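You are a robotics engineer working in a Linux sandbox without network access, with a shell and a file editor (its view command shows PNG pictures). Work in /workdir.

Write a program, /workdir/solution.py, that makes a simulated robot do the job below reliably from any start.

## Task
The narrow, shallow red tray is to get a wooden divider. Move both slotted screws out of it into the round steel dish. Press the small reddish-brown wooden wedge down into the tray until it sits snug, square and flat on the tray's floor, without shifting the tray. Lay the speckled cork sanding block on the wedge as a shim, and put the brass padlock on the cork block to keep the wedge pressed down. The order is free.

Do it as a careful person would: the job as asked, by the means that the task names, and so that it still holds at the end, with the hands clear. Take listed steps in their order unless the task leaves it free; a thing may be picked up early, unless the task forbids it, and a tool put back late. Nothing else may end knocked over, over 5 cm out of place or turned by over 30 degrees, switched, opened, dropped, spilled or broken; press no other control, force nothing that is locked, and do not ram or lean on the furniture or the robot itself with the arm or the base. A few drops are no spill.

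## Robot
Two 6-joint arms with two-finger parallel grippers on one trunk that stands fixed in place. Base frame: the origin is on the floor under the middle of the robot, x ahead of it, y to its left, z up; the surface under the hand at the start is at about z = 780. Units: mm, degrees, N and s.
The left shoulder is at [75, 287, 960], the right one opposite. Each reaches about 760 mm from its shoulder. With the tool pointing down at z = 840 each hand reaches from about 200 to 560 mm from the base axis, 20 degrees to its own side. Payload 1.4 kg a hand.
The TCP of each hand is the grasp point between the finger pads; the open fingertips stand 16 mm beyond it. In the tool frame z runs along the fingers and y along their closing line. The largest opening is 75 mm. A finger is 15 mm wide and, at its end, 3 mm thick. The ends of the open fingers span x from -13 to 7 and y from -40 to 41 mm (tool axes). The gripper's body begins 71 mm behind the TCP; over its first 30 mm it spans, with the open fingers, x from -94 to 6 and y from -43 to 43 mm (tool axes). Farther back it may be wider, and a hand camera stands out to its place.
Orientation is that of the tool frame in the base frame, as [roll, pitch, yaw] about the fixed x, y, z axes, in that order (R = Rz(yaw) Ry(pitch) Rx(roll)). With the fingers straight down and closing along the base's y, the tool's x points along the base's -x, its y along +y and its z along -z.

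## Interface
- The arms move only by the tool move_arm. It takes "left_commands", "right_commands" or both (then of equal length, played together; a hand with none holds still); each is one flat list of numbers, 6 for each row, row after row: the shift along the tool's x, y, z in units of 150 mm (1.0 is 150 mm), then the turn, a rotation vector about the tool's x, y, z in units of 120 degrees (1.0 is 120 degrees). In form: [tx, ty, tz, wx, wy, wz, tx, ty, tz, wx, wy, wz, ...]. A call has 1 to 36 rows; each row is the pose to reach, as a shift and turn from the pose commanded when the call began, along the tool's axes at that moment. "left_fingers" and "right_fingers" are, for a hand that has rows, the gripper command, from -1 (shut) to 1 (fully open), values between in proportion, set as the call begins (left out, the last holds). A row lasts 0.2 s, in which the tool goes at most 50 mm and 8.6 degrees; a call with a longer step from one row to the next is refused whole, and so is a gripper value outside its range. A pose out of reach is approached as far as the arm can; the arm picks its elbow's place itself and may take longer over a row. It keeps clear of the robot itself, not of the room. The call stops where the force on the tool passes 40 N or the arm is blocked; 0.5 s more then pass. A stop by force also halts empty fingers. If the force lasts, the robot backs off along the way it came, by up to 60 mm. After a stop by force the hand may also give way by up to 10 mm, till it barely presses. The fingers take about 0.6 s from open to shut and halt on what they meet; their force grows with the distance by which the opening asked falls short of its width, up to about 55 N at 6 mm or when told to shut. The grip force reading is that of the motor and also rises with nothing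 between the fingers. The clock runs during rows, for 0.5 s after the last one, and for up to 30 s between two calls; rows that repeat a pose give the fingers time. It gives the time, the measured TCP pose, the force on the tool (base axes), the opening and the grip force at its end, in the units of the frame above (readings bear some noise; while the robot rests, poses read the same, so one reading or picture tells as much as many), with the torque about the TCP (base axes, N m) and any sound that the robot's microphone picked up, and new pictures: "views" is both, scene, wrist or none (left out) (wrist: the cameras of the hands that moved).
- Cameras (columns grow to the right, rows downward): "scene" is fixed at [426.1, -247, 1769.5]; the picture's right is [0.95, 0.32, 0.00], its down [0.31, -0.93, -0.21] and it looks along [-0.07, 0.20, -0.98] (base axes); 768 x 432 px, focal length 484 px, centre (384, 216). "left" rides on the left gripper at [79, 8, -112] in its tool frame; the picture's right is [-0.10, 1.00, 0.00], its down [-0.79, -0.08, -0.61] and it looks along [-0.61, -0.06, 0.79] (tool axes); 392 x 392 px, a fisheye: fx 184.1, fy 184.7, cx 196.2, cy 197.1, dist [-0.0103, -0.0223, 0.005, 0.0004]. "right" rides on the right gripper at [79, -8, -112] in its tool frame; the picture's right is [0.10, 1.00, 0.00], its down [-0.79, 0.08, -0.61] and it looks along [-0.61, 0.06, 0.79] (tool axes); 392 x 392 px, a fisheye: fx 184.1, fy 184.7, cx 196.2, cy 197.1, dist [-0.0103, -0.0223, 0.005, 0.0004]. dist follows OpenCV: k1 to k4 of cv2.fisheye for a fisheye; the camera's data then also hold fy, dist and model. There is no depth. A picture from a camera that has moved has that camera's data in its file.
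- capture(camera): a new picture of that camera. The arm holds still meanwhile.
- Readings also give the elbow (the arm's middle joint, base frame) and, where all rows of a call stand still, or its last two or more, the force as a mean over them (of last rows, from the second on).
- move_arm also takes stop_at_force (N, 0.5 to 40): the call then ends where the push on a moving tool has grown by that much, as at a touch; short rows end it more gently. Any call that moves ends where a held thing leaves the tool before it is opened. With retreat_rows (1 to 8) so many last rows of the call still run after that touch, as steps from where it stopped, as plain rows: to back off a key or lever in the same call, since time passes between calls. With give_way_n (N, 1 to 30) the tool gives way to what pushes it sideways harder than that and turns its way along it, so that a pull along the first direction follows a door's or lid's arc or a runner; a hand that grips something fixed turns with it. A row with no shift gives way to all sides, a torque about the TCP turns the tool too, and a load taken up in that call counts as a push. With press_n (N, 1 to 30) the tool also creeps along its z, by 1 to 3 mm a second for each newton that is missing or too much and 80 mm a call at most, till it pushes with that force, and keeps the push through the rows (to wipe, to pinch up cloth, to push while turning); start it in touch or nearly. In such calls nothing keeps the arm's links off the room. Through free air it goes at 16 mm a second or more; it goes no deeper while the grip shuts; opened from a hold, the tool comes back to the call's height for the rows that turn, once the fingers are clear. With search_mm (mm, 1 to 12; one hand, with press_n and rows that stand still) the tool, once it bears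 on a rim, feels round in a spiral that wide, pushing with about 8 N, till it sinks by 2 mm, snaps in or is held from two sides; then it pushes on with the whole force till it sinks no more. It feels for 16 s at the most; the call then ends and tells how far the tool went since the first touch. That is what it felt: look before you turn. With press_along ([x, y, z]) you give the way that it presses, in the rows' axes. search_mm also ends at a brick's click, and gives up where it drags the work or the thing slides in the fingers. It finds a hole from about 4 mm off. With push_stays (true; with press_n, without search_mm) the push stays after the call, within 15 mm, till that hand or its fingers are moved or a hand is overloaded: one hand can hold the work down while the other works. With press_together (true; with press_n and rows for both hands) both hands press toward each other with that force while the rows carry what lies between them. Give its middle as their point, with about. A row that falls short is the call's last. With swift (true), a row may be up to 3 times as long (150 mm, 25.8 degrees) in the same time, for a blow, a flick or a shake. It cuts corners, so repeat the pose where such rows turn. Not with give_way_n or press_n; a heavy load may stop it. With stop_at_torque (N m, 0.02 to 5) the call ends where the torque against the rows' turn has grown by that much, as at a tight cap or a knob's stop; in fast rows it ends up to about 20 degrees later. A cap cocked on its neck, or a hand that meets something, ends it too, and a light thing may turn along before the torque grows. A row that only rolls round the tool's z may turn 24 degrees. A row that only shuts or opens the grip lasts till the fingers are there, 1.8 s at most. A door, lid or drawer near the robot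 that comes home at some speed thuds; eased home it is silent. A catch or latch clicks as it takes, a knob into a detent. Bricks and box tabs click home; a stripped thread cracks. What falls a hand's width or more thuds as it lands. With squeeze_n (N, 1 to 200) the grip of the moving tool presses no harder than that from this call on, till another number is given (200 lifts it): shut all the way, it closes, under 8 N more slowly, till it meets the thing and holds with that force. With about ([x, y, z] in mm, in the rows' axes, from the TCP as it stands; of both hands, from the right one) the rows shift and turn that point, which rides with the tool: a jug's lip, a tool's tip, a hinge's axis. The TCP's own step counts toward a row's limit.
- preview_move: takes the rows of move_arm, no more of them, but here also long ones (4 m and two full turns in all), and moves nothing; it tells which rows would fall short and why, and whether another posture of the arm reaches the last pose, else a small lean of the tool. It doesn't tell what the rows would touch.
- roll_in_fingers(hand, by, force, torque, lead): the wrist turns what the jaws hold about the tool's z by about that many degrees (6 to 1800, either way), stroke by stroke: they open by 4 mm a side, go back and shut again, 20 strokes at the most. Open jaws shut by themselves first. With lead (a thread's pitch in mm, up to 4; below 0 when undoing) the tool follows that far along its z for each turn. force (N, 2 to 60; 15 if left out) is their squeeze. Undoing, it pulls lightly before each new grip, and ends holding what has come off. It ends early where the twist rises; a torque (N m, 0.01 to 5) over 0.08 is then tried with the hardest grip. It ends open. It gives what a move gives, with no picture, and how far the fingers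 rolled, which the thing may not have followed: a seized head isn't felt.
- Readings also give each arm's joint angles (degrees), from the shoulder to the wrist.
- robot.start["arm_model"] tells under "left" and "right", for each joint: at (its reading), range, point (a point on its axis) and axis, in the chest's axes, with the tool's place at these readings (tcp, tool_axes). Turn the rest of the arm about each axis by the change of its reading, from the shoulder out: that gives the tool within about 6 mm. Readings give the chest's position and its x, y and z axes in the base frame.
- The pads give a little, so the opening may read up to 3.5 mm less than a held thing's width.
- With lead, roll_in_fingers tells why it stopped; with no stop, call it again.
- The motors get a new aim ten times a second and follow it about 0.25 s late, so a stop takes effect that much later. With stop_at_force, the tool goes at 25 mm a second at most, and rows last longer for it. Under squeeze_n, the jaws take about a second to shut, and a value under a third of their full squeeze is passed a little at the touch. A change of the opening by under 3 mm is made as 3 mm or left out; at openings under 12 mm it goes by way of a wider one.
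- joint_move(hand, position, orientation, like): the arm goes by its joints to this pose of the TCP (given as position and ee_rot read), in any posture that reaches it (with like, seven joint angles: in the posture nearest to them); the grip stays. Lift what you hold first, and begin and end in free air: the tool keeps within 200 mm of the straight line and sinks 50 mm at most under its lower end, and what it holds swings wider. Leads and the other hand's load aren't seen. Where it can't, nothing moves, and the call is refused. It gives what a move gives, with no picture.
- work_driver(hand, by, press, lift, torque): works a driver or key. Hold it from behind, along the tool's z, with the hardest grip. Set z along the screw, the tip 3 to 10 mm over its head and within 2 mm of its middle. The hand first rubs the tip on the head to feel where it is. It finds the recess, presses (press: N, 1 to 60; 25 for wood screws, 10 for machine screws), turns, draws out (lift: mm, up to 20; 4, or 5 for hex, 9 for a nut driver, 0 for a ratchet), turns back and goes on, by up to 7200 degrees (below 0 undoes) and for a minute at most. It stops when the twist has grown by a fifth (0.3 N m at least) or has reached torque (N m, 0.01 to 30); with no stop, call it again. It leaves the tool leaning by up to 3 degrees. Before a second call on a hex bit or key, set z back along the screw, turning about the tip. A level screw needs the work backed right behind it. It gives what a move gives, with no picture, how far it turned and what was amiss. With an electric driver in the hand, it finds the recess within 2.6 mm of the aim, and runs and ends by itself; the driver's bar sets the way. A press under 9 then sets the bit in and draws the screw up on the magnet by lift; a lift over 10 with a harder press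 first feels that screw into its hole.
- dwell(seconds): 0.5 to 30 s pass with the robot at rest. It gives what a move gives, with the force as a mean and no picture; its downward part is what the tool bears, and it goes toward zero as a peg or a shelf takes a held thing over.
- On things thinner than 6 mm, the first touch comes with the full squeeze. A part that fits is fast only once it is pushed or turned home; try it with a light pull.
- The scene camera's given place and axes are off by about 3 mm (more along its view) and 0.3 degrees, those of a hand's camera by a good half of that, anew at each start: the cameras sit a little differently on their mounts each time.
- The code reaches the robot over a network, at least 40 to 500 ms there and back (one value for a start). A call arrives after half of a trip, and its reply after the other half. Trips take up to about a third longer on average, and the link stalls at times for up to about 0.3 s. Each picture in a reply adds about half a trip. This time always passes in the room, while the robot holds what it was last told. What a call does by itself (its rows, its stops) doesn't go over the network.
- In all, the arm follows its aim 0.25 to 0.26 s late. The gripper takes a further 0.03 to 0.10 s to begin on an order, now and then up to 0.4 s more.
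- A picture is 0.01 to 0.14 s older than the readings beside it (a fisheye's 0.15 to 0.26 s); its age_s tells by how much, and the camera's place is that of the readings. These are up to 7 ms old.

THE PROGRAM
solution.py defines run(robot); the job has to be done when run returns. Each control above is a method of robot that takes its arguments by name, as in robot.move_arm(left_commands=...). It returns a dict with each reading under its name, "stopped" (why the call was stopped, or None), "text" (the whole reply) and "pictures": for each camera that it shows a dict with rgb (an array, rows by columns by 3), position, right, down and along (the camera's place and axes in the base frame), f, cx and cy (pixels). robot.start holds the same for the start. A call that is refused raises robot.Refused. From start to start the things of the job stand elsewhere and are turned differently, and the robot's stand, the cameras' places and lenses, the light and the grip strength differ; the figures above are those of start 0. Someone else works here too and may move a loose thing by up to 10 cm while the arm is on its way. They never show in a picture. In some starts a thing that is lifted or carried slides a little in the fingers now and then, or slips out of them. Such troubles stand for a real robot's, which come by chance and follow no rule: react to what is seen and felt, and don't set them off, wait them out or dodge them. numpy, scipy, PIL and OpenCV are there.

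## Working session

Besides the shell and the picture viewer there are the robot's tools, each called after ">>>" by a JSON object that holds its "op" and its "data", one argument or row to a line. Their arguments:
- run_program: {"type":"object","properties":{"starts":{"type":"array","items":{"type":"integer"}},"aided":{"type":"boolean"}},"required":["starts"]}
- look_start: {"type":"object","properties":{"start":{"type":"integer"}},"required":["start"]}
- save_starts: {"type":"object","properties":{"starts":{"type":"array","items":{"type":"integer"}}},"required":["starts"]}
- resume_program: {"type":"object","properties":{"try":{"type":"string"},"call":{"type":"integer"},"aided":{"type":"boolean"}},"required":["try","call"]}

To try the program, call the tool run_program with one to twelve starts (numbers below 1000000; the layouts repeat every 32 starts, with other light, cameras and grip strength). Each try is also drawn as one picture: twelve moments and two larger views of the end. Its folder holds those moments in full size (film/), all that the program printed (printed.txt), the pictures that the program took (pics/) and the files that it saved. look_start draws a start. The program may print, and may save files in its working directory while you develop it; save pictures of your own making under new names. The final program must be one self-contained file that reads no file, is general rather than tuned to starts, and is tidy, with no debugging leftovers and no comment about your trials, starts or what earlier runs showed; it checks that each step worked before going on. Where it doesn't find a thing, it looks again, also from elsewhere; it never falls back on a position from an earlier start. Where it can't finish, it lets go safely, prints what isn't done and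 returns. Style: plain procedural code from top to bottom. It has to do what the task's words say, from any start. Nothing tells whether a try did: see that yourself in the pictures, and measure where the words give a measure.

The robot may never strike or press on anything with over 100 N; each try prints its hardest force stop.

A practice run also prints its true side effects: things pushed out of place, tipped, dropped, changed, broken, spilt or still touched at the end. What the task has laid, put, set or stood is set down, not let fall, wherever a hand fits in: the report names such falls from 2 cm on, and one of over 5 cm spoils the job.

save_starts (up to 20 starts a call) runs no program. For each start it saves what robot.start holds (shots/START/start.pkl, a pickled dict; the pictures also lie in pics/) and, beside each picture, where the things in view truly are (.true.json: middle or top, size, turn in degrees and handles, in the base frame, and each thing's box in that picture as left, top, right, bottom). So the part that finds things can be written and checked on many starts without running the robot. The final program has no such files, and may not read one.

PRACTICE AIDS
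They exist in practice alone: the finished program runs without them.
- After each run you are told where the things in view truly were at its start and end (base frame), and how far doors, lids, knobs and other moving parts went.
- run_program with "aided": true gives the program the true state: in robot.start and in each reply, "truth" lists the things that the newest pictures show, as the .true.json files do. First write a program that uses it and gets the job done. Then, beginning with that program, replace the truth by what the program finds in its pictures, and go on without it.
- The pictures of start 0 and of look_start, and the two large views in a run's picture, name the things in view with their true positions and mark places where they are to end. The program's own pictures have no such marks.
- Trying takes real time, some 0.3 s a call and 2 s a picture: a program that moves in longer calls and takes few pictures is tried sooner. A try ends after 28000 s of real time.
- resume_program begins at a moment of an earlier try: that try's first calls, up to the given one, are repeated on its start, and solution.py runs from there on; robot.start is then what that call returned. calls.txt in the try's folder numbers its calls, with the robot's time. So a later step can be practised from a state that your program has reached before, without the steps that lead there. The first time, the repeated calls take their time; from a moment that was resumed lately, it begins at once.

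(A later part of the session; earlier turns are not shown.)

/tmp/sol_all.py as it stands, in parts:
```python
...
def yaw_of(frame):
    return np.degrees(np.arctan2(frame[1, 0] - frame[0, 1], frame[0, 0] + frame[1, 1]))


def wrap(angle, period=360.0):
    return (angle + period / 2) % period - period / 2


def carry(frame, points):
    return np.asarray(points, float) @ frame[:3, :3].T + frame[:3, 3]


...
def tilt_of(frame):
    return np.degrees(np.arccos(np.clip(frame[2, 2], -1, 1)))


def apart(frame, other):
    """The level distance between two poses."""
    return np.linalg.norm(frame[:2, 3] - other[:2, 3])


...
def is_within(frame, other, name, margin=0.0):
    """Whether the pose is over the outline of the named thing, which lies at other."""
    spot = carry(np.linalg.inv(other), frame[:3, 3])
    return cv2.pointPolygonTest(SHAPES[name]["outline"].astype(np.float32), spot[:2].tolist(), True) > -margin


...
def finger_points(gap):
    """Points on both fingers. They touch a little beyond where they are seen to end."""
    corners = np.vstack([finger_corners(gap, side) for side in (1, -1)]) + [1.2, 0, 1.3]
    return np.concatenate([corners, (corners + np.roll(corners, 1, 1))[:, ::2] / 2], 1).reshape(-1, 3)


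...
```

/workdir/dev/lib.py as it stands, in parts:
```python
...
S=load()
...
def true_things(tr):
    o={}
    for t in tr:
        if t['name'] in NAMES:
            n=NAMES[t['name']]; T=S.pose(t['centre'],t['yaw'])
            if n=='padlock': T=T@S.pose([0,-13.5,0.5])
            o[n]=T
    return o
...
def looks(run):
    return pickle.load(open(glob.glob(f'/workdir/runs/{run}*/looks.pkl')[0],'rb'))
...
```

```bash
cd /workdir/dev; cat > t_move.py <<'E'
from lib import *
# true moves of the tray and the dish between looks
for run in sys.argv[1:]:
    L=looks(run); last={}
    for e in L:
        tt=true_things(e['truth'] or [])
        for n in ('tray','dish'):
            if n not in tt: continue
            T=tt[n]
            if n in last and (S.apart(T,last[n][1])>1.1 or abs(S.wrap(S.yaw_of(T)-S.yaw_of(last[n][1]),180))>1.1):
                loc=S.carry(np.linalg.inv(e['things'][n]),e['tool'][:3,3])
                print(run[-8:],n,last[n][0],'->',e['n'],(T-last[n][1])[:3,3],S.wrap(S.yaw_of(T)-S.yaw_of(last[n][1]),180).round(),'tool in',loc.round(),'gap',e['gap'])
            last[n]=(e['n'],T)
E
python t_move.py ../runs/028_*; W=200 ./lg 028_start36 'PLAN|miss|look|GRIP|screw' 3 27
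```

```text
_start33 dish 12 -> 13 [3. 8. 0.] -4.0 tool in [-19.  -4.  49.] gap 8.6
_start36 tray 7 -> 9 [3. 2. 0.] -1.0 tool in [37.  1. 32.] gap 8.6
_start36 tray 24 -> 26 [ 1. -2.  0.] 0.0 tool in [-11.  -2.  40.] gap 8.9
4 look 4 l [551.4 47.7 874.6] gap 74.9 F [-7.8 4.1 -0.9] tra[-1.2 -1.1 0. 0.1] dis[-3.2 -1.8 -0. -0.1] cor[-1.2 -0.3 0. 0.8] wed[-1.6 -2. -0. 0.8]
4 screws [0.97 [599. 20.8 790.5] yaw 0.0, 0.97 [643.2 7. 787.4] yaw -30.0 tilt 77.0] [[601.0, 21.0, 791.0]]
4 PLAN screw 4.1 [599. 20.8 790.5] yaw 0.0 left lean 39 cant 0 10 None
5 look 5 l [589.2 25.7 862.3] gap 74.9 F [-8.9 3.5 -0.3] tra[-1. -0.9 0. 0.1] cor[-1.1 -0.1 0. 0.7] wed[-1.6 -1.6 -0. 0.8]
5 screw 0.98 [599. 21.2 790.5]
5 miss take screw 60 [-2.9 0.5 -4.1 0.6 0.5 0.1] elbow 38
5 screw 0.98 [599. 21.2 790.5]
5 miss take screw 17 [-2.9 0.5 38.9 0.6 0.5 0.1] elbow 38
6 look 6 l [592.2 24.7 822.1] gap 28.3 F [-1.5 -0.2 2.3] tra[-1. -0.8 -0. 0.] cor[-1. -0.1 0. 0.7] wed[-1.8 -1.6 -0. 0.8]
6 screw 0.89 [598.6 21.6 790.5]
6 miss take screw 17 [0.5 -0.8 -1.3 0.3 0. 0.2] elbow 42
6 miss take screw 0 [0.5 -0.8 15.7 0.3 0. 0.2] elbow 42
7 look 7 l [591.3 25.6 805.1] gap 28.3 F [0. -0. 2.1] tra[-0.9 -0.8 0. -0.] wed[-1.8 -1.6 -0. 0.8]
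7 miss take screw 0 [-0.5 0.1 -1.2 0.4 0.1 0.2] elbow 44
8 GRIP gap 8.6
9 look 8 l [589.2 24.1 817.8] gap 8.6 F [1.6 -0.8 -2.9] tra[-3.2 -1.9 0.1 0.6] cor[-1.2 -0.1 0. 0.7] wed[-2.1 -1.7 0. 0.8]
10 look 9 l [561.9 251.4 839.3] gap 8.6 F [-2. -0.2 -0.6] tra[-2.8 -1.6 0. 0.4] dis[-2.5 -0. -0. -0.1] pad[-1.2 1.7 0. -2.1]
10 miss put screw 25 [-2.6 0.5 -4.1 0.2 0.6 -0.5] elbow 55
10 miss put screw 12 [-2.6 0.5 8.9 0.2 0.6 -0.5] elbow 55
11 look 10 l [564.7 252.1 833.1] gap 8.6 F [-0.2 0.3 1.9] tra[-2.7 -1.7 0. 0.3] dis[-2.5 0.4 -0. 0.4] pad[-1.4 2. -0. -2.9]
11 miss put screw 12 [0.2 0.7 2.8 0.2 0.1 -0.1] elbow 56
12 look 11 l [563.9 252.3 820.] gap 8.6 F [0.5 0.2 2.5] tra[-2.6 -1.8 0. 0.3] dis[-2.6 0.7 -0. 0.1] pad[-1.5 2.2 -0. -3.2]
14 look 12 l [562.1 251.8 840.] gap 19.7 F [-0.1 -0.1 -2.8] tra[-2.5 -2. 0. 0.2] dis[-2.6 1. 0. -0.5] pad[-1.5 2.3 0. -3.3]
15 look 13 l [562.6 251.7 865.] gap 74.9 F [-0.3 0. -2.6] tra[-2.5 -2.2 -0. 0.2] dis[-2.7 0.9 0. -0.] pad[-1.6 2.5 -0. -3.1]
15 PLACED screw False [tray, dish, padlock]
15 OUTCOME {name: screw, outcome: placed}
16 look 14 l [536.2 59.1 871.4] gap 74.9 F [-3.1 1.9 0.3] tra[-1.7 -1.2 -0. 0.1] dis[-2.3 0.7 -0. 0.3] cor[-1.1 0.5 0. 0.8] wed[-2.2 -0.8 -0. 0.5]
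16 screws [0.96 [643.6 9.4 790.5] yaw 0.0] [[571.0, 243.0, 788.0]]
16 PLAN screw 10.8 [643.6 9.4 790.5] yaw 0.0 left lean 43 cant 0 10 None
17 look 15 l [628.7 15.4 849.4] gap 74.9 F [4.2 -2.5 -0.] tra[-1.5 -1.2 0. 0.1] cor[-1.1 0.5 0. 0.7]
17 screw 0.96 [644. 9. 790.5]
17 miss take screw 60 [-7.9 2.1 -16.5 0.9 1.3 0.3] elbow 8
18 look 16 l [630.1 16.4 877.3] gap 30.0 F [-2.2 0.8 -1.3] tra[-1.5 -1.3 -0.1 0.1] cor[-1.1 0.4 0. 0.6]
18 screw 0.98 [644. 9. 790.5]
18 miss take screw 60 [-6.4 3.1 11.4 -0.3 -1.2 0.] elbow 17
18 screw 0.98 [644. 9. 790.5]
18 miss take screw 17 [-6.4 3.1 54.4 -0.3 -1.2 0.] elbow 17
19 look 17 l [638.6 12.3 827.4] gap 26.9 F [-1.9 1.1 1.8] tra[-1.5 -1.2 -0. 0.2] cor[-1.2 0.3 0. 0.6]
19 screw 0.92 [645.2 8.6 790.5]
19 miss take screw 17 [0.8 -0.6 4.5 -0.1 -0.6 -0.] elbow 15
20 look 18 l [635.9 13.5 817.7] gap 26.9 F [1.7 -1. 0.5] tra[-1.4 -1.2 0. 0.3]
20 screw 0.86 [645.2 8.6 790.5]
20 miss take screw 17 [-1.8 0.6 -5.2 0.4 0.6 -0.] elbow 13
21 look 19 l [636.6 12.9 824.5] gap 26.9 F [1.8 -0.9 -1.1] tra[-1.4 -1.2 0. 0.2] cor[-1.2 0.2 0. 0.7]
21 screw 0.91 [645.2 8.6 790.5]
21 miss take screw 17 [-1.2 0. 1.7 0.1 -0. -0.1] elbow 15
21 miss take screw 0 [-1.2 0. 18.7 0.1 -0. -0.1] elbow 15
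22 look 20 l [637.1 13. 802.7] gap 26.9 F [-1.8 0.6 0.9] tra[-1.5 -1.1 -0.1 0.3]
22 miss take screw 0 [-0.7 0.1 -3.2 0.3 0.4 -0.] elbow 16
23 look 21 l [636.3 13.3 801.4] gap 26.9 F [3.6 -1.9 -1.9] tra[-1.5 -1.1 0.1 0.3]
23 miss take screw 0 [-1.5 0.4 -4.5 0.2 0.1 -0.] elbow 20
24 look 22 l [637.4 12.3 804.4] gap 26.9 F [2. -1.3 0.7] tra[-0.5 -1.1 -0. 0.3]
24 miss take screw 0 [-0.4 -0.6 -1.5 0.2 0.5 0.] elbow 15
25 GRIP gap 8.9
26 look 23 l [638.1 13. 826.] gap 8.9 F [3.3 -1.6 -2.] tra[-1.4 0.3 0.1 0.3] cor[-1.3 0.4 -0. 0.7]
27 look 24 l [571.7 260. 844.5] gap 8.9 F [3.1 -0.4 -1.9] tra[-1.2 0.1 0. 0.2] dis[-2.5 1.1 -0. -0.3] pad[-1.5 0.9 0. -1.3]
27 miss put screw 25 [0.2 0.9 1.1 -0.3 0.1 0.1] elbow 51
27 miss put screw 12 [0.2 0.9 14.1 -0.3 0.1 0.1] elbow 51
```

```bash
cd /workdir/dev; cat lib.py | head -50; cat > t_drag.py <<'E'
from lib import *
import glob
rows=[]
for run in sorted(sum([glob.glob(f'../runs/{r}_*') for r in sys.argv[1:]],[])):
    try: L=looks(run)
    except Exception: continue
    for a,b in zip(L,L[1:]):
        if a['held'] is None and b['held']=='screw' and 'screw' in a['things'] and a['truth'] and b['truth']:
            ta,tb=true_things(a['truth']),true_things(b['truth'])
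            if 'tray' not in ta or 'tray' not in tb or not S.is_within(a['things']['screw'],a['things']['tray'],'tray'): continue
            P=S.carry(a['tool'],S.finger_points(a['gap'])); T=a['tool']
            d=(tb['tray']-ta['tray'])[:3,3]; side=T[:3,1]; fwd=np.cross(side,S.UP)
            rows.append((abs(a['things']['screw'][2,2])>.7,P[:,2].min()-784,180-S.tilt_of(T),np.degrees(np.arcsin(T[2,1])),d@fwd,d@side,run[8:],b['n']))
st=[r for r in rows if r[0]]
for lo,hi in ((-9,1.5),(1.5,3),(3,4.5),(4.5,6),(6,20)):
    for l0,l1 in ((0,27),(27,60)):
        x=[np.hypot(r[4],r[5]) for r in st if lo<=r[1]<hi and l0<=r[2]<l1]
        print(lo,hi,l0,len(x),'moved>=1:',sum(v>.9 for v in x),'>=2:',sum(v>1.9 for v in x))
for r in st:
    if np.hypot(r[4],r[5])>1.2: print(' '.join(f'{v:.1f}' for v in r[1:6]),r[6:])
E
python t_drag.py 014 015 016 017 018 019 02?
```

```text
import sys,glob,types,json,pickle,numpy as np,cv2
np.set_printoptions(precision=2,suppress=True,linewidth=200)
def load():
    m=types.ModuleType('sol'); src=''.join(open(f).read() for f in sorted(glob.glob('/workdir/src/[a-y]_*.py')))
    open('/tmp/sol_all.py','w').write(src)
    exec(compile(src,'/tmp/sol_all.py','exec'),m.__dict__); return m
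S=load()
from common import truth,start,get,reading,campose
NAMES={'red screw tray':'tray','steel dish':'dish','wood offcut':'wedge','sanding block':'cork','padlock':'padlock'}
def true_things(tr):
    o={}
    for t in tr:
        if t['name'] in NAMES:
            n=NAMES[t['name']]; T=S.pose(t['centre'],t['yaw'])
            if n=='padlock': T=T@S.pose([0,-13.5,0.5])
            o[n]=T
    return o
def draw(view,things,k=3,col=(0,255,0),im=None):
    if im is None: im=cv2.resize(view['rgb'][:,:,::-1].astype(np.uint8),None,fx=k,fy=k,interpolation=cv2.INTER_CUBIC)
    for n,T in things.items():
        if n not in S.SHAPES or T is None: continue
        P,px,half,nr,ol=S.seen_edges(view,n,T,{a:b for a,b in things.items() if a in S.SHAPES and b is not None})
        for p,h in zip(px,half):
            a=((p-.7*h+.5)*k-.5)*16; b=((p+.7*h+.5)*k-.5)*16
            if abs(a).max()<1e6: cv2.line(im,tuple(int(v) for v in a),tuple(int(v) for v in b),col,1,cv2.LINE_AA,4)
        if n=='padlock':
            for p in S.project(view,S.carry(T,S.SHAPES[n]['shackle'])):
                if abs(p).max()<1e4: cv2.circle(im,tuple(int(v) for v in (p+.5)*k),1,col,-1)
    return im
def sheet(ims,cols,path='/tmp/m.png'):
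    ims=list(ims)
    while len(ims)%cols: ims.append(np.zeros_like(ims[0]))
    cv2.imwrite(path,np.vstack([np.hstack(ims[i:i+cols]) for i in range(0,len(ims),cols)]))
def looks(run):
    return pickle.load(open(glob.glob(f'/workdir/runs/{run}*/looks.pkl')[0],'rb'))
def picture_of(e,frame=None):
    T=e['pose'] if frame is None else frame; L=e['lens']
    return dict(rgb=cv2.imdecode(e['jpg'],1),position=T[:3,3],right=T[:3,0],down=T[:3,1],along=T[:3,2],f=L['focal'][0],fy=L['focal'][1],cx=L['centre'][0]+.5,cy=L['centre'][1]+.5,dist=L['dist'])
-9 1.5 0 8 moved>=1: 4 >=2: 3
-9 1.5 27 10 moved>=1: 8 >=2: 7
1.5 3 0 16 moved>=1: 0 >=2: 0
1.5 3 27 14 moved>=1: 2 >=2: 1
3 4.5 0 35 moved>=1: 6 >=2: 3
3 4.5 27 22 moved>=1: 4 >=2: 3
4.5 6 0 18 moved>=1: 0 >=2: 0
4.5 6 27 15 moved>=1: 1 >=2: 0
6 20 0 32 moved>=1: 0 >=2: 0
6 20 27 17 moved>=1: 3 >=2: 0
0.3 34.2 -0.2 0.7 2.1 ('014_start9', 32)
6.4 34.7 -0.1 1.4 -0.4 ('017_start25', 21)
-0.1 30.1 -0.2 1.0 -1.7 ('019_start21', 131)
-0.2 39.0 0.1 -2.6 -1.5 ('019_start21', 149)
0.1 34.8 -0.0 12.9 1.7 ('019_start21', 160)
2.8 39.1 -0.1 -6.3 -7.1 ('019_start21', 170)
-0.3 34.5 -0.1 10.9 16.1 ('019_start3', 80)
-0.2 38.7 0.1 2.1 2.4 ('020_start3', 13)
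0.3 39.2 -0.2 1.6 -4.2 ('021_start21', 31)
0.3 18.0 -0.2 0.3 2.8 ('021_start3', 19)
1.4 17.7 -0.1 -0.5 -1.9 ('023_start8', 101)
1.3 0.1 0.0 0.0 1.4 ('023_start8', 115)
4.1 18.1 0.1 0.7 -1.2 ('026_start3', 54)
3.2 23.6 0.1 0.1 2.2 ('027_start12', 35)
3.0 23.3 -0.0 0.9 7.6 ('027_start12', 54)
3.5 23.6 -0.1 0.6 3.1 ('027_start12', 143)
0.6 23.3 0.1 0.6 3.1 ('027_start12', 173)
3.9 38.8 0.2 2.2 0.1 ('027_start21', 60)
3.6 38.7 0.3 1.6 3.2 ('028_start36', 9)
3.4 42.5 -0.1 1.9 -1.2 ('028_start36', 26)
```

```bash
cd /workdir/dev; W=200 ./lg 028_start33 'PLAN|miss|look|GRIP|screw|fit' 10 18; W=200 ./lg 028_start33 'PLAN|miss|look|GRIP|screw' 33 48
```

```text
10 fit chi 4 [-0.3 0.5 0. 0.2 -0.1 -0.1] tra0.85/40 dis1.00/13 wed1.00/18
10 look 9 l [587.9 -61.8 804.7] gap 28.1 F [-4.7 3. 1.3] tra[-5.4 -2.4 0.1 -0.6] dis[-10.1 -0.9 -0.1 -0.3] wed[-7.9 -1.9 0. -0.3]
10 miss take screw 0 [-1.9 0.7 -1.2 0.2 0.1 -0.3] elbow 17
11 GRIP gap 8.6
12 fit chi 8 [-0.6 0. -0.8 -0.1 0.2 0.1] tra0.83/42 dis1.00/14 cor0.90/24 wed1.00/17
12 fit chi 8 [-0.6 0. -0.8 -0.1 0.2 0.1] tra0.83/42 dis1.00/14 cor0.90/24 wed1.00/17
12 look 10 l [588.4 -62.1 820.2] gap 8.6 F [3.8 -2.7 -1.8] tra[-6.1 -2.3 0.1 -0.8] dis[-10.4 -0.9 -0. 0.4] cor[-6.5 -3.7 -0. -0.4] wed[-8.2 -1.9 -0. -0.3]
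13 fit chi 3 [0.6 -0.4 0.7 -0.5 -0.3 0.3] tra1.00/50 dis0.17/21
13 fit chi 10 [0.7 -0.1 1.9 -0.1 -0.3 0.2] tra1.00/50 dis0.90/21
13 look 11 l [597.9 75.9 838.6] gap 8.6 F [0.8 -0.4 -2.4] tra[-6.2 -2.9 0. -0.6] dis[-10.2 0.3 -0. 0.3]
13 miss put screw 25 [-4.7 -6.3 -3.8 0.2 0.8 0.1] elbow 44
13 miss put screw 12 [-4.7 -6.3 9.2 0.2 0.8 0.1] elbow 44
14 fit chi 7 [0.5 0.1 1.1 -0. -0. 0.] tra1.00/50 dis0.90/21
14 look 12 l [602.7 81.6 832.1] gap 8.6 F [0.6 -0.9 1.9] tra[-6.2 -3.1 -0. -0.5] dis[-10.1 0.7 -0.1 0.4]
14 miss put screw 12 [-0.1 -1. 2.8 -0.1 -0. 0.1] elbow 46
15 fit chi 1 [0.1 0.2 0.3 0.1 0.1 -0.1] tra1.00/50 dis0.95/19
15 look 13 l [602.7 82.5 817.8] gap 8.6 F [-0.1 -0.5 2.1] tra[-6.1 -3.2 0. -0.4] dis[-10. 0.9 -0.1 0.2]
17 fit chi 3 [-0.3 0.2 -0.5 0. 0.1 -0.] tra1.00/50 dis1.00/21
17 look 14 l [602.5 82.6 836.6] gap 19.8 F [0.9 -0.4 -2.6] tra[-6.1 -3.3 0. -0.4] dis[-9.8 1. 0. -0.]
18 fit chi 1 [-0. 0.4 0.2 -0. -0.1 0.1] tra1.00/50 dis1.00/24
18 look 15 l [602.1 82.5 862.4] gap 74.9 F [-2.7 1.2 -2.7] tra[-6.2 -3.2 -0. -0.3] dis[-9.6 0.9 0. 0.4]
18 PLACED screw False [tray, dish]
18 OUTCOME {name: screw, outcome: placed}
33 look 28 r [556.1 -101.9 872.5] gap 74.6 F [-7.3 -2.7 -0.5] tra[-4.9 -1.1 -0. 0.3] dis[-11.5 -2.8 -0. 0.2] cor[-7.9 -4. -0. -0.6] wed[-8.8 -1.4 -0. -0.4] pad[-8.1 0.3 0. -1.]
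33 screws [] [[412.0, 9.0, 783.0], [618.0, 80.0, 791.0]]
34 look 29 r [398. -0.9 858.9] gap 74.6 F [-6.1 -5.8 -0.6] tra[-4.7 -1.1 0. 0.4] dis[-11.5 -2.8 -0. 0.2] wed[-8.8 -1.4 -0. -0.4] pad[-8.1 0.4 0. -0.6]
34 screws [] [[412.0, 9.0, 783.0], [618.0, 80.0, 791.0]]
34 screws [0.93 [404.6 10.2 783.4] yaw -120.0 tilt 77.0, 0.70 [364.2 -118.6 783.4] yaw -90.0 tilt 77.0, 0.59 [363.4 56.4 783.4] yaw 90.0 tilt 77.0, 0.59 [363.8 -54.4 783.4] yaw 90.0 tilt 77.0, 0.58 [3
35 look 30 r [459.3 13.2 849.8] gap 74.6 F [-2.9 -1.8 0.2] tra[-4.7 -1.3 0. 0.5] dis[-11.6 -3.1 0. 0.1] wed[-8.7 -1.3 -0. -0.3] pad[-8.6 -0. -0. -1.1]
36 look 31 r [359.9 39.3 849.3] gap 74.6 F [3.6 3.5 -0.4] tra[-4.6 -1.2 0. 0.5] wed[-8.6 -1.2 0. -0.4] pad[-8.6 0.1 0. -1.1]
37 look 32 r [377.7 -36.4 848.9] gap 74.6 F [1.2 1.5 1.4] tra[-4.6 -1.1 -0. 0.5] cor[-8.1 -3.5 -0. -1.] wed[-8.7 -1.1 -0. -0.4] pad[-8.5 0.3 -0. -1.3]
37 screws [0.86 [404.2 11.4 783.4] yaw -135.0 tilt 77.0] [[412.0, 9.0, 783.0], [618.0, 80.0, 791.0]]
37 PLAN screw 3.5 [404.2 11.4 783.4] yaw -135.0 tilt 77.0 left lean 0 cant 0 10.0 None
38 look 33 r [377.6 -36.4 902.3] gap 74.6 F [-1.7 -1.4 -2.7] tra[-4.5 -1.2 0. 0.5] cor[-8.1 -3.4 -0. -0.8] wed[-8.8 -1.1 -0. -0.4] pad[-8.5 0.2 -0. -1.3]
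39 look 34 r [259.6 -438.3 987.7] gap 74.6 F [-2.2 3.3 -2.5] 
40 look 35 l [404.9 11.7 857.3] gap 74.9 F [-6.5 4.5 -0.9] tra[-4.6 -1.1 -0. 0.5] wed[-8.5 -0.4 0. -0.6] pad[-8.2 0.8 -0. -1.2]
40 screw 0.21 [404.2 11.4 783.4]
41 look 36 l [403.9 12.2 868.9] gap 74.9 F [-0.5 0.3 -2.2] tra[-4.7 -1.1 0. 0.4] wed[-8.5 -0.6 0. -0.6] pad[-8.2 0.8 -0. -1.1]
41 OUTCOME {name: screw, outcome: lost}
42 look 37 l [404.3 12.3 900.6] gap 74.9 F [-0.9 0.7 -2.] tra[-4.7 -1.3 -0. 0.4] dis[-11.2 -2.6 0. 0.3] cor[-8.2 -2.9 -0. -0.9] wed[-8.4 -0.7 -0. -0.6] pad[-8.2 0.7 -0. -1.1]
43 look 38 l [259.3 440.8 992.2] gap 74.9 F [-2.6 -2.5 -2.3] 
44 look 39 r [578.5 -94.4 871.2] gap 74.6 F [-7.9 -4.2 -0.7] tra[-4.8 -0.9 0. 0.3] dis[-10.8 -2.6 0. -0.2] wed[-8.6 -0.8 -0. -0.5]
44 screws [] [[412.0, 9.0, 783.0], [618.0, 80.0, 791.0]]
45 look 40 r [385.5 -4.8 860.7] gap 74.6 F [5.7 4.7 -0.4] tra[-4.7 -0.8 0. 0.4] dis[-10.9 -2.4 -0. -0.2] wed[-8.4 -0.7 0. -0.5] pad[-8.1 0.9 0. -1.]
45 screws [] [[412.0, 9.0, 783.0], [618.0, 80.0, 791.0]]
45 screws [0.94 [404.6 10.6 783.4] yaw 60.0 tilt 77.0, 0.72 [344.2 131.8 783.4] yaw 90.0 tilt 77.0, 0.69 [334.4 83.8 783.4] yaw -105.0 tilt 77.0, 0.60 [343.6 -22.2 783.4] yaw 120.0 tilt 77.0, 0.60 [35
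46 look 41 r [460.7 11.9 849.5] gap 74.6 F [-6.4 -4.4 0.2] tra[-4.6 -0.9 0. 0.3] dis[-11. -2.5 -0. -0.3] wed[-8.4 -0.7 -0. -0.5] pad[-8.3 0.8 0. -1.]
47 look 42 r [359.4 39.1 849.5] gap 74.6 F [4.8 5.5 -0.4] tra[-4.5 -0.9 0. 0.3] wed[-8.4 -0.7 -0. -0.5] pad[-8.2 0.9 0. -1.1]
48 look 43 r [378.2 -37.4 849.3] gap 74.6 F [-1.1 -1. 0.5] tra[-4.6 -0.9 -0. 0.3] cor[-8.2 -2.5 0. -0.9] wed[-8.6 -0.5 -0. -0.5] pad[-8.2 1. -0. -1.2]
48 screws [0.86 [405. 11.8 783.4] yaw -120.0 tilt 77.0] [[412.0, 9.0, 783.0], [618.0, 80.0, 791.0]]
48 PLAN screw 3.6 [405. 11.8 783.4] yaw -120.0 tilt 77.0 left lean 0 cant -0 10.0 None
```

```bash
cd /workdir/dev; W=220 ./lg 028_start39 'PLAN|miss|look|GRIP|STOP|spot|OUT' 63 76; W=200 ./lg 028_start40 'PLAN|miss|GRIP|screw|OUT' 16 24;  W=200 ./lg 028_start37 'PLAN|miss|GRIP|spot|OUT' 48 56
```

```text
63 look 52 r [250.9 -132. 804.5] gap 58.2 F [-1.1 -0.9 1.8] tra[-5.6 -0.5 0. 0.1] dis[-10.8 -2.5 -0. -0.3] pad[-9.2 1.5 -0. 88.5]
63 miss take padlock 0 [1.1 -0.8 1.9 0.2 -0.2 0.2] elbow 122
64 GRIP gap 35.7
65 look 53 r [248.2 -134.3 820.6] gap 35.7 F [-0.5 -0.3 -4.2] tra[-5.6 -0.5 0. 0.] dis[-10.7 -2.6 0. -0.3] pad[-13.1 1.3 6.7 89.2]
66 STOPPED stopped in row 6 (right hand): the held thing left the tool; the commanded pose is now the measured one
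66 look 54 r [288.2 -128.5 837.1] gap 0.0 F [0.2 0.3 0.6] tra[-5.6 -0.5 -0. 0.1] dis[-10.3 -1.8 0. -0.5]
69 look 55 r [287.4 -129.6 885.7] gap 58.4 F [-0. 0.1 -2.6] tra[-5.5 -0.4 0. 0.] dis[-10. -1.7 0. 0.3] cor[-5.8 -0.7 -0.5 0.]
69 OUTCOME {name: padlock, outcome: dropped}
70 look 56 r [287.1 -130.9 915.8] gap 75.0 F [-3.5 -2.7 -1.5] tra[-5.6 -0.5 -0. 0.] dis[-9.8 -1.7 0. 0.4] cor[-5.8 -0.7 -0.5 0.]
70 spot padlock 0.76 [242.3 -135.6 787.5] yaw 93.6
70 look 56 r [287.1 -130.9 915.9] gap 75.0 F [-3.5 -2.7 -1.5] tra[-5.6 -0.5 -0. -0.] dis[-9.7 -1.7 0. 0.4] cor[-5.9 -0.6 -0.5 0.1] pad[-12.6 -1.2 -0. 86.]
70 CHECK {name: wedge, miss: ([-0.5, -0.8, -0.9, -0.6, -0.2, 0.4])}
70 CHECK {name: cork, miss: ([-2.4, -0.2, -0.5, -0.2, 0.1, 0.1])}
70 CHECK {name: padlock, miss: ([-241.2, -40.1, -52. , -0. , 0. , 4.])}
70 PLAN padlock 0.6 [242.3 -135.6 787.5] yaw 94.0 right lean 10 cant -0 40 None
71 look 57 r [239.1 -136.9 862.2] gap 75.0 F [3.2 1.7 0.1] tra[-5.5 -0.6 0. -0.] dis[-9.6 -1.7 0. -0.5] cor[-5.9 -0.6 -0.6 0.]
71 spot padlock 0.97 [249. -134.8 787.5] yaw 8.3
71 look 57 r [239. -137.1 861.6] gap 75.0 F [3.2 1.7 0.1] tra[-5.4 -0.7 0. -0.] dis[-9.5 -1.7 0. -0.4] cor[-5.9 -0.5 -0.6 0.] pad[-6.1 -0.6 0. 0.2]
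72 look 58 r [237.4 -138.4 869.9] gap 75.0 F [0.2 -0. -2.3] tra[-5.4 -0.8 -0. -0.] dis[-9.6 -1.8 0. -0.4] cor[-5.9 -0.4 -0.6 0.] pad[-6.1 -0.6 0. 0.2]
72 OUTCOME {name: padlock, outcome: moved}
72 CHECK {name: wedge, miss: ([-0.7, -0.5, -0.9, -0.6, -0.2, 0.4])}
72 CHECK {name: cork, miss: ([-2.4, 0.1, -0.6, -0.5, -0.1, 0.])}
72 CHECK {name: padlock, miss: ([-229.5, -32.7, -52. , -0. , -0. , -6.8])}
72 PLAN padlock 0.5 [248.8 -135. 787.5] yaw 8.2 right lean 10 cant -0 40 None
73 look 59 r [249.9 -134.7 862.3] gap 75.0 F [2.4 2.2 0.1] tra[-5.5 -0.8 -0. -0.] dis[-9.2 -2.2 -0. -0.2] cor[-6.1 -0.3 -0.6 0.1] pad[-5.9 -0.7 0. 0.4]
73 miss take padlock 60 [1. 0.4 -0.3 0.1 -0.3 -0.2] elbow 116
73 miss take padlock 20 [1. 0.4 40.2 0.1 -0.3 -0.2] elbow 116
74 look 60 r [247.6 -135.1 821.8] gap 58.0 F [-0.6 -0.5 2.2] tra[-5.3 -0.8 0. -0.1] dis[-9.2 -2.4 -0. -0.2] cor[-6.3 -0.2 -0.7 0.2] pad[-5.8 -0.7 0. 0.6]
74 miss take padlock 20 [-1.4 -0. -0.3 0.3 -0.3 -0.3] elbow 121
74 miss take padlock 0 [-1.4 -0. 19.2 0.3 -0.3 -0.3] elbow 121
75 look 61 r [250.1 -134.9 803.] gap 58.0 F [-0.3 0.4 1.9] tra[-5.2 -0.8 0. -0.1] dis[-9.1 -2.6 -0. -0.4] cor[-6.4 -0.1 -0.7 0.2] pad[-5.8 -0.6 0. 0.6]
75 miss take padlock 0 [0.9 0. 0.4 -0. 0.1 -0.2] elbow 122
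76 GRIP gap 39.6
16 screws [0.97 [518.4 -170.8 790.5] yaw 0.0] [[530.0, -170.0, 791.0], [487.0, 66.0, 787.0]]
16 PLAN screw 2.0 [518.4 -170.8 790.5] yaw 0.0 right lean 10 cant 0 10 None
17 screw 0.99 [519.2 -170.8 790.5]
17 miss take screw 60 [0.5 -0.7 -0.8 0.2 0. -0.2] elbow 42
17 screw 0.99 [519.2 -170.8 790.5]
17 miss take screw 17 [0.5 -0.7 42.2 0.2 0. -0.2] elbow 42
18 screw 0.00 [511.2 -178.8 790.5]
19 OUTCOME {name: screw, outcome: lost}
20 screws [0.95 [493. -186.2 787.4] yaw -150.0 tilt 77.0] [[502.0, -188.0, 787.0], [487.0, 66.0, 787.0]]
23 screws [0.92 [491.8 -187. 787.4] yaw 30.0 tilt 77.0] [[502.0, -188.0, 787.0], [487.0, 66.0, 787.0]]
23 PLAN screw 3.4 [491.8 -187. 787.4] yaw 30.0 tilt 77.0 right lean 10 cant -0 10.0 None
24 screw 0.97 [491.8 -187. 787.4]
24 miss take screw 60 [0.6 -0.2 0.3 0.1 0.3 -0.1] elbow 56
24 screw 0.97 [491.8 -187. 787.4]
24 miss take screw 17 [0.6 -0.2 43.3 0.1 0.3 -0.1] elbow 56
48 CHECK {name: wedge, miss: ([-2.3, 0.2, -0.5, 0.3, -1.4, -0.])}
48 CHECK {name: cork, miss: ([-116. , -132.6, -22. , 0. , 0. , 0.7])}
48 PLAN cork 1.0 [398.8 -282. 795.] yaw 7.4 right lean 18 cant 0 62 None
49 miss take cork 60 [-0.8 2.2 1. 0.1 0.1 0.2] elbow 101
49 miss take cork 29 [-0.8 2.2 32. 0.1 0.1 0.2] elbow 101
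50 spot cork 0.56 [446.2 -340.4 795.] yaw 5.9
51 OUTCOME {name: cork, outcome: lost}
52 spot cork 0.59 [446.9 -335.6 795.] yaw 12.0
52 CHECK {name: wedge, miss: ([-2.1, -0. , -0.6, 0.3, -1.6, 0.1])}
52 CHECK {name: cork, miss: ([-67.9, -186.1, -22. , -0. , 0. , 5.4])}
52 PLAN cork 1.0 [446.9 -335.6 795.] yaw 12.1 right lean 18 cant -0 62 None
53 miss take cork 60 [-1.7 -1. 1. -0.4 -0.1 -0.2] elbow 87
53 miss take cork 29 [-1.7 -1. 32. -0.4 -0.1 -0.2] elbow 87
54 miss take cork 29 [0.2 0.6 0.9 0. -0. -0.2] elbow 90
54 miss take cork 0 [0.2 0.6 29.9 0. -0. -0.2] elbow 90
55 miss take cork 0 [0.4 0.9 0.7 -0.1 0. -0.1] elbow 93
56 GRIP gap 61.6
```

```bash
cd /workdir/dev; W=220 ./lg 028_start39 'spot pad' 0 63;  W=220 ./lg 028_start39 'PLAN|look|fit' 58 63; cat t_show.py; python t_show.py 028_start39 60 61 62 63 65 70
```

```text
3 spot padlock 0.72 [258.8 -133.9 787.5] yaw 87.2
59 fit chi 3 [-0. -0.2 -0.7 -0.1 0.1 -0.] tra1.00/21 dis1.00/11 cor0.95/32
59 look 48 r [471.4 -97.8 850.5] gap 72.7 F [-0.1 -0.7 -2.9] tra[-5.5 -0.3 0.1 -0.] dis[-5.5 -2.7 0. -0.3] cor[-5.8 -0.8 -0.2 0.]
60 fit chi 1 [-0.2 -0.2 -0.3 -0.1 -0. -0.1] tra1.00/28 dis1.00/11 cor0.93/32
60 look 49 r [472.1 -97.3 875.5] gap 72.7 F [-0.1 0.4 -2.3] tra[-5.6 -0.3 0. 0.] dis[-5.5 -2.8 0. -0.1] cor[-5.7 -0.6 -0.3 -0.]
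60 PLAN padlock 0.6 [253.6 -131.5 787.5] yaw 92.6 right lean 10 cant 0 40 None
61 fit chi 2 [-1.2 -0.6 -0.7 -0.2 0. 0.3] tra1.00/20 dis0.86/7 cor0.91/17 pad0.59/24
61 fit chi 2 [-1.2 -0.6 -0.7 -0.2 0. 0.3] tra1.00/20 dis0.86/7 cor0.91/17 pad0.59/24
61 look 50 r [248.6 -132.7 862.] gap 72.7 F [3.2 1.9 0.2] tra[-5.6 -0.5 0. 0.1] dis[-5.7 -2.8 0. -0.1] cor[-5.8 -0.6 -0.4 0.1] pad[-9.6 1.2 0. 90.4]
62 fit chi 2 [0.7 -0.3 0.8 -0. 0. -0.1] tra1.00/15 dis0.58/8 pad0.53/24
62 fit chi 2 [0.7 -0.3 0.8 -0. 0. -0.1] tra1.00/15 dis0.58/8 pad0.53/24
62 fit chi 4 [0.5 -0.3 1.1 0. 0.1 -0.1] tra1.00/15 dis1.00/9 pad0.57/24
62 look 51 r [250.9 -129.8 824.1] gap 58.2 F [0.4 0.2 1.8] tra[-5.6 -0.5 -0. 0.1] dis[-10.9 -2.5 -0. -0.3] pad[-9.7 1.3 -0. 90.4]
63 fit chi 1 [0.2 -0.5 0.2 0. 0.1 0.1] tra1.00/7 dis1.00/6 pad0.54/24
63 fit chi 1 [0.2 -0.5 0.2 0. 0.1 0.1] tra1.00/7 dis1.00/6 pad0.54/24
63 look 52 r [250.9 -132. 804.5] gap 58.2 F [-1.1 -0.9 1.8] tra[-5.6 -0.5 0. 0.1] dis[-10.8 -2.5 -0. -0.3] pad[-9.2 1.5 -0. 88.5]
from lib import *
s=int(sys.argv[1])
st,L=pickle.load(open(f'../runs/005_start{s}/log.pkl','rb'))
ims=[]
for e in L:
    h=e.get('hand')
    if not h or h not in e['r'].get('pictures',{}): continue
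    p=e['r']['pictures'][h]; v=S.make_view(p); tt=true_things(e['r']['truth'])
    im=draw(v,tt,1); cv2.putText(im,e['tag'][:6]+h[0],(5,15),0,.5,(255,255,255)); ims.append(im)
print(len(ims))
sheet(ims[:20],5)Traceback (most recent call last):
  File "/workdir/dev/t_show.py", line 2, in <module>
    s=int(sys.argv[1])
ValueError: invalid literal for int() with base 10: '028_start39'
```

View /tmp/m.png

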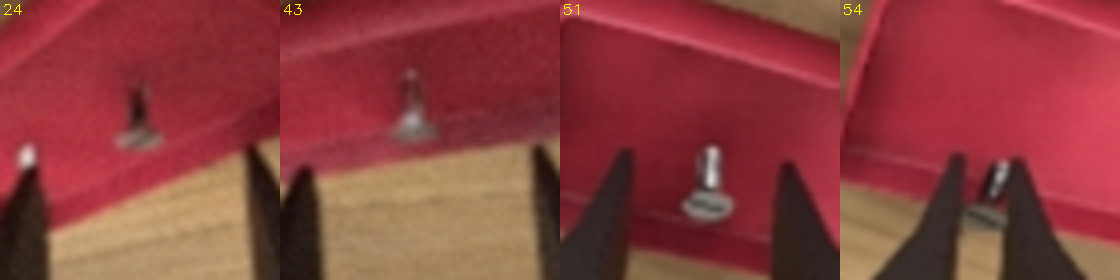

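```bash
cd /workdir/dev; cat t_pics.py; python t_pics.py 028_start39 61 62 63 65 70 71
```

```text
from lib import *
# usage: t_pics.py run crop-thing|- scale pic pic ...
run,what,k=sys.argv[1],sys.argv[2],float(sys.argv[3]); L={e['pic']:e for e in looks(run)}; ims=[]
for n in map(int,sys.argv[4:]):
    e=L[n]; p=picture_of(e); v=S.lens_of(p); v['rgb']=p['rgb']
    if what=='-':
        im=draw(v,e['seen'],k); im=draw(v,{a:b for a,b in e['things'].items() if a not in e['seen']},k,(255,0,255),im); im=im[int(20*k):int(290*k),int(20*k):int(372*k)].copy()
    else:
        P=e['things'][what][:3,3] if what in e['things'] else e['tool'][:3,3]
        c=np.clip(S.project(v,P).astype(int),80,310); im=cv2.resize(p['rgb'][c[1]-70:c[1]+70,c[0]-80:c[0]+80,::-1],None,fx=k,fy=k,interpolation=cv2.INTER_CUBIC)
    cv2.putText(im,str(n),(2,14),0,.5,(0,255,255),1); ims.append(im)
sheet(ims,min(len(ims),max(1,1450//ims[0].shape[1])))
```

```bash
cd /workdir/dev; python t_pics.py 028_start39 - 1.2 50 51 52 53 56 57
```

```text
(no output)
```

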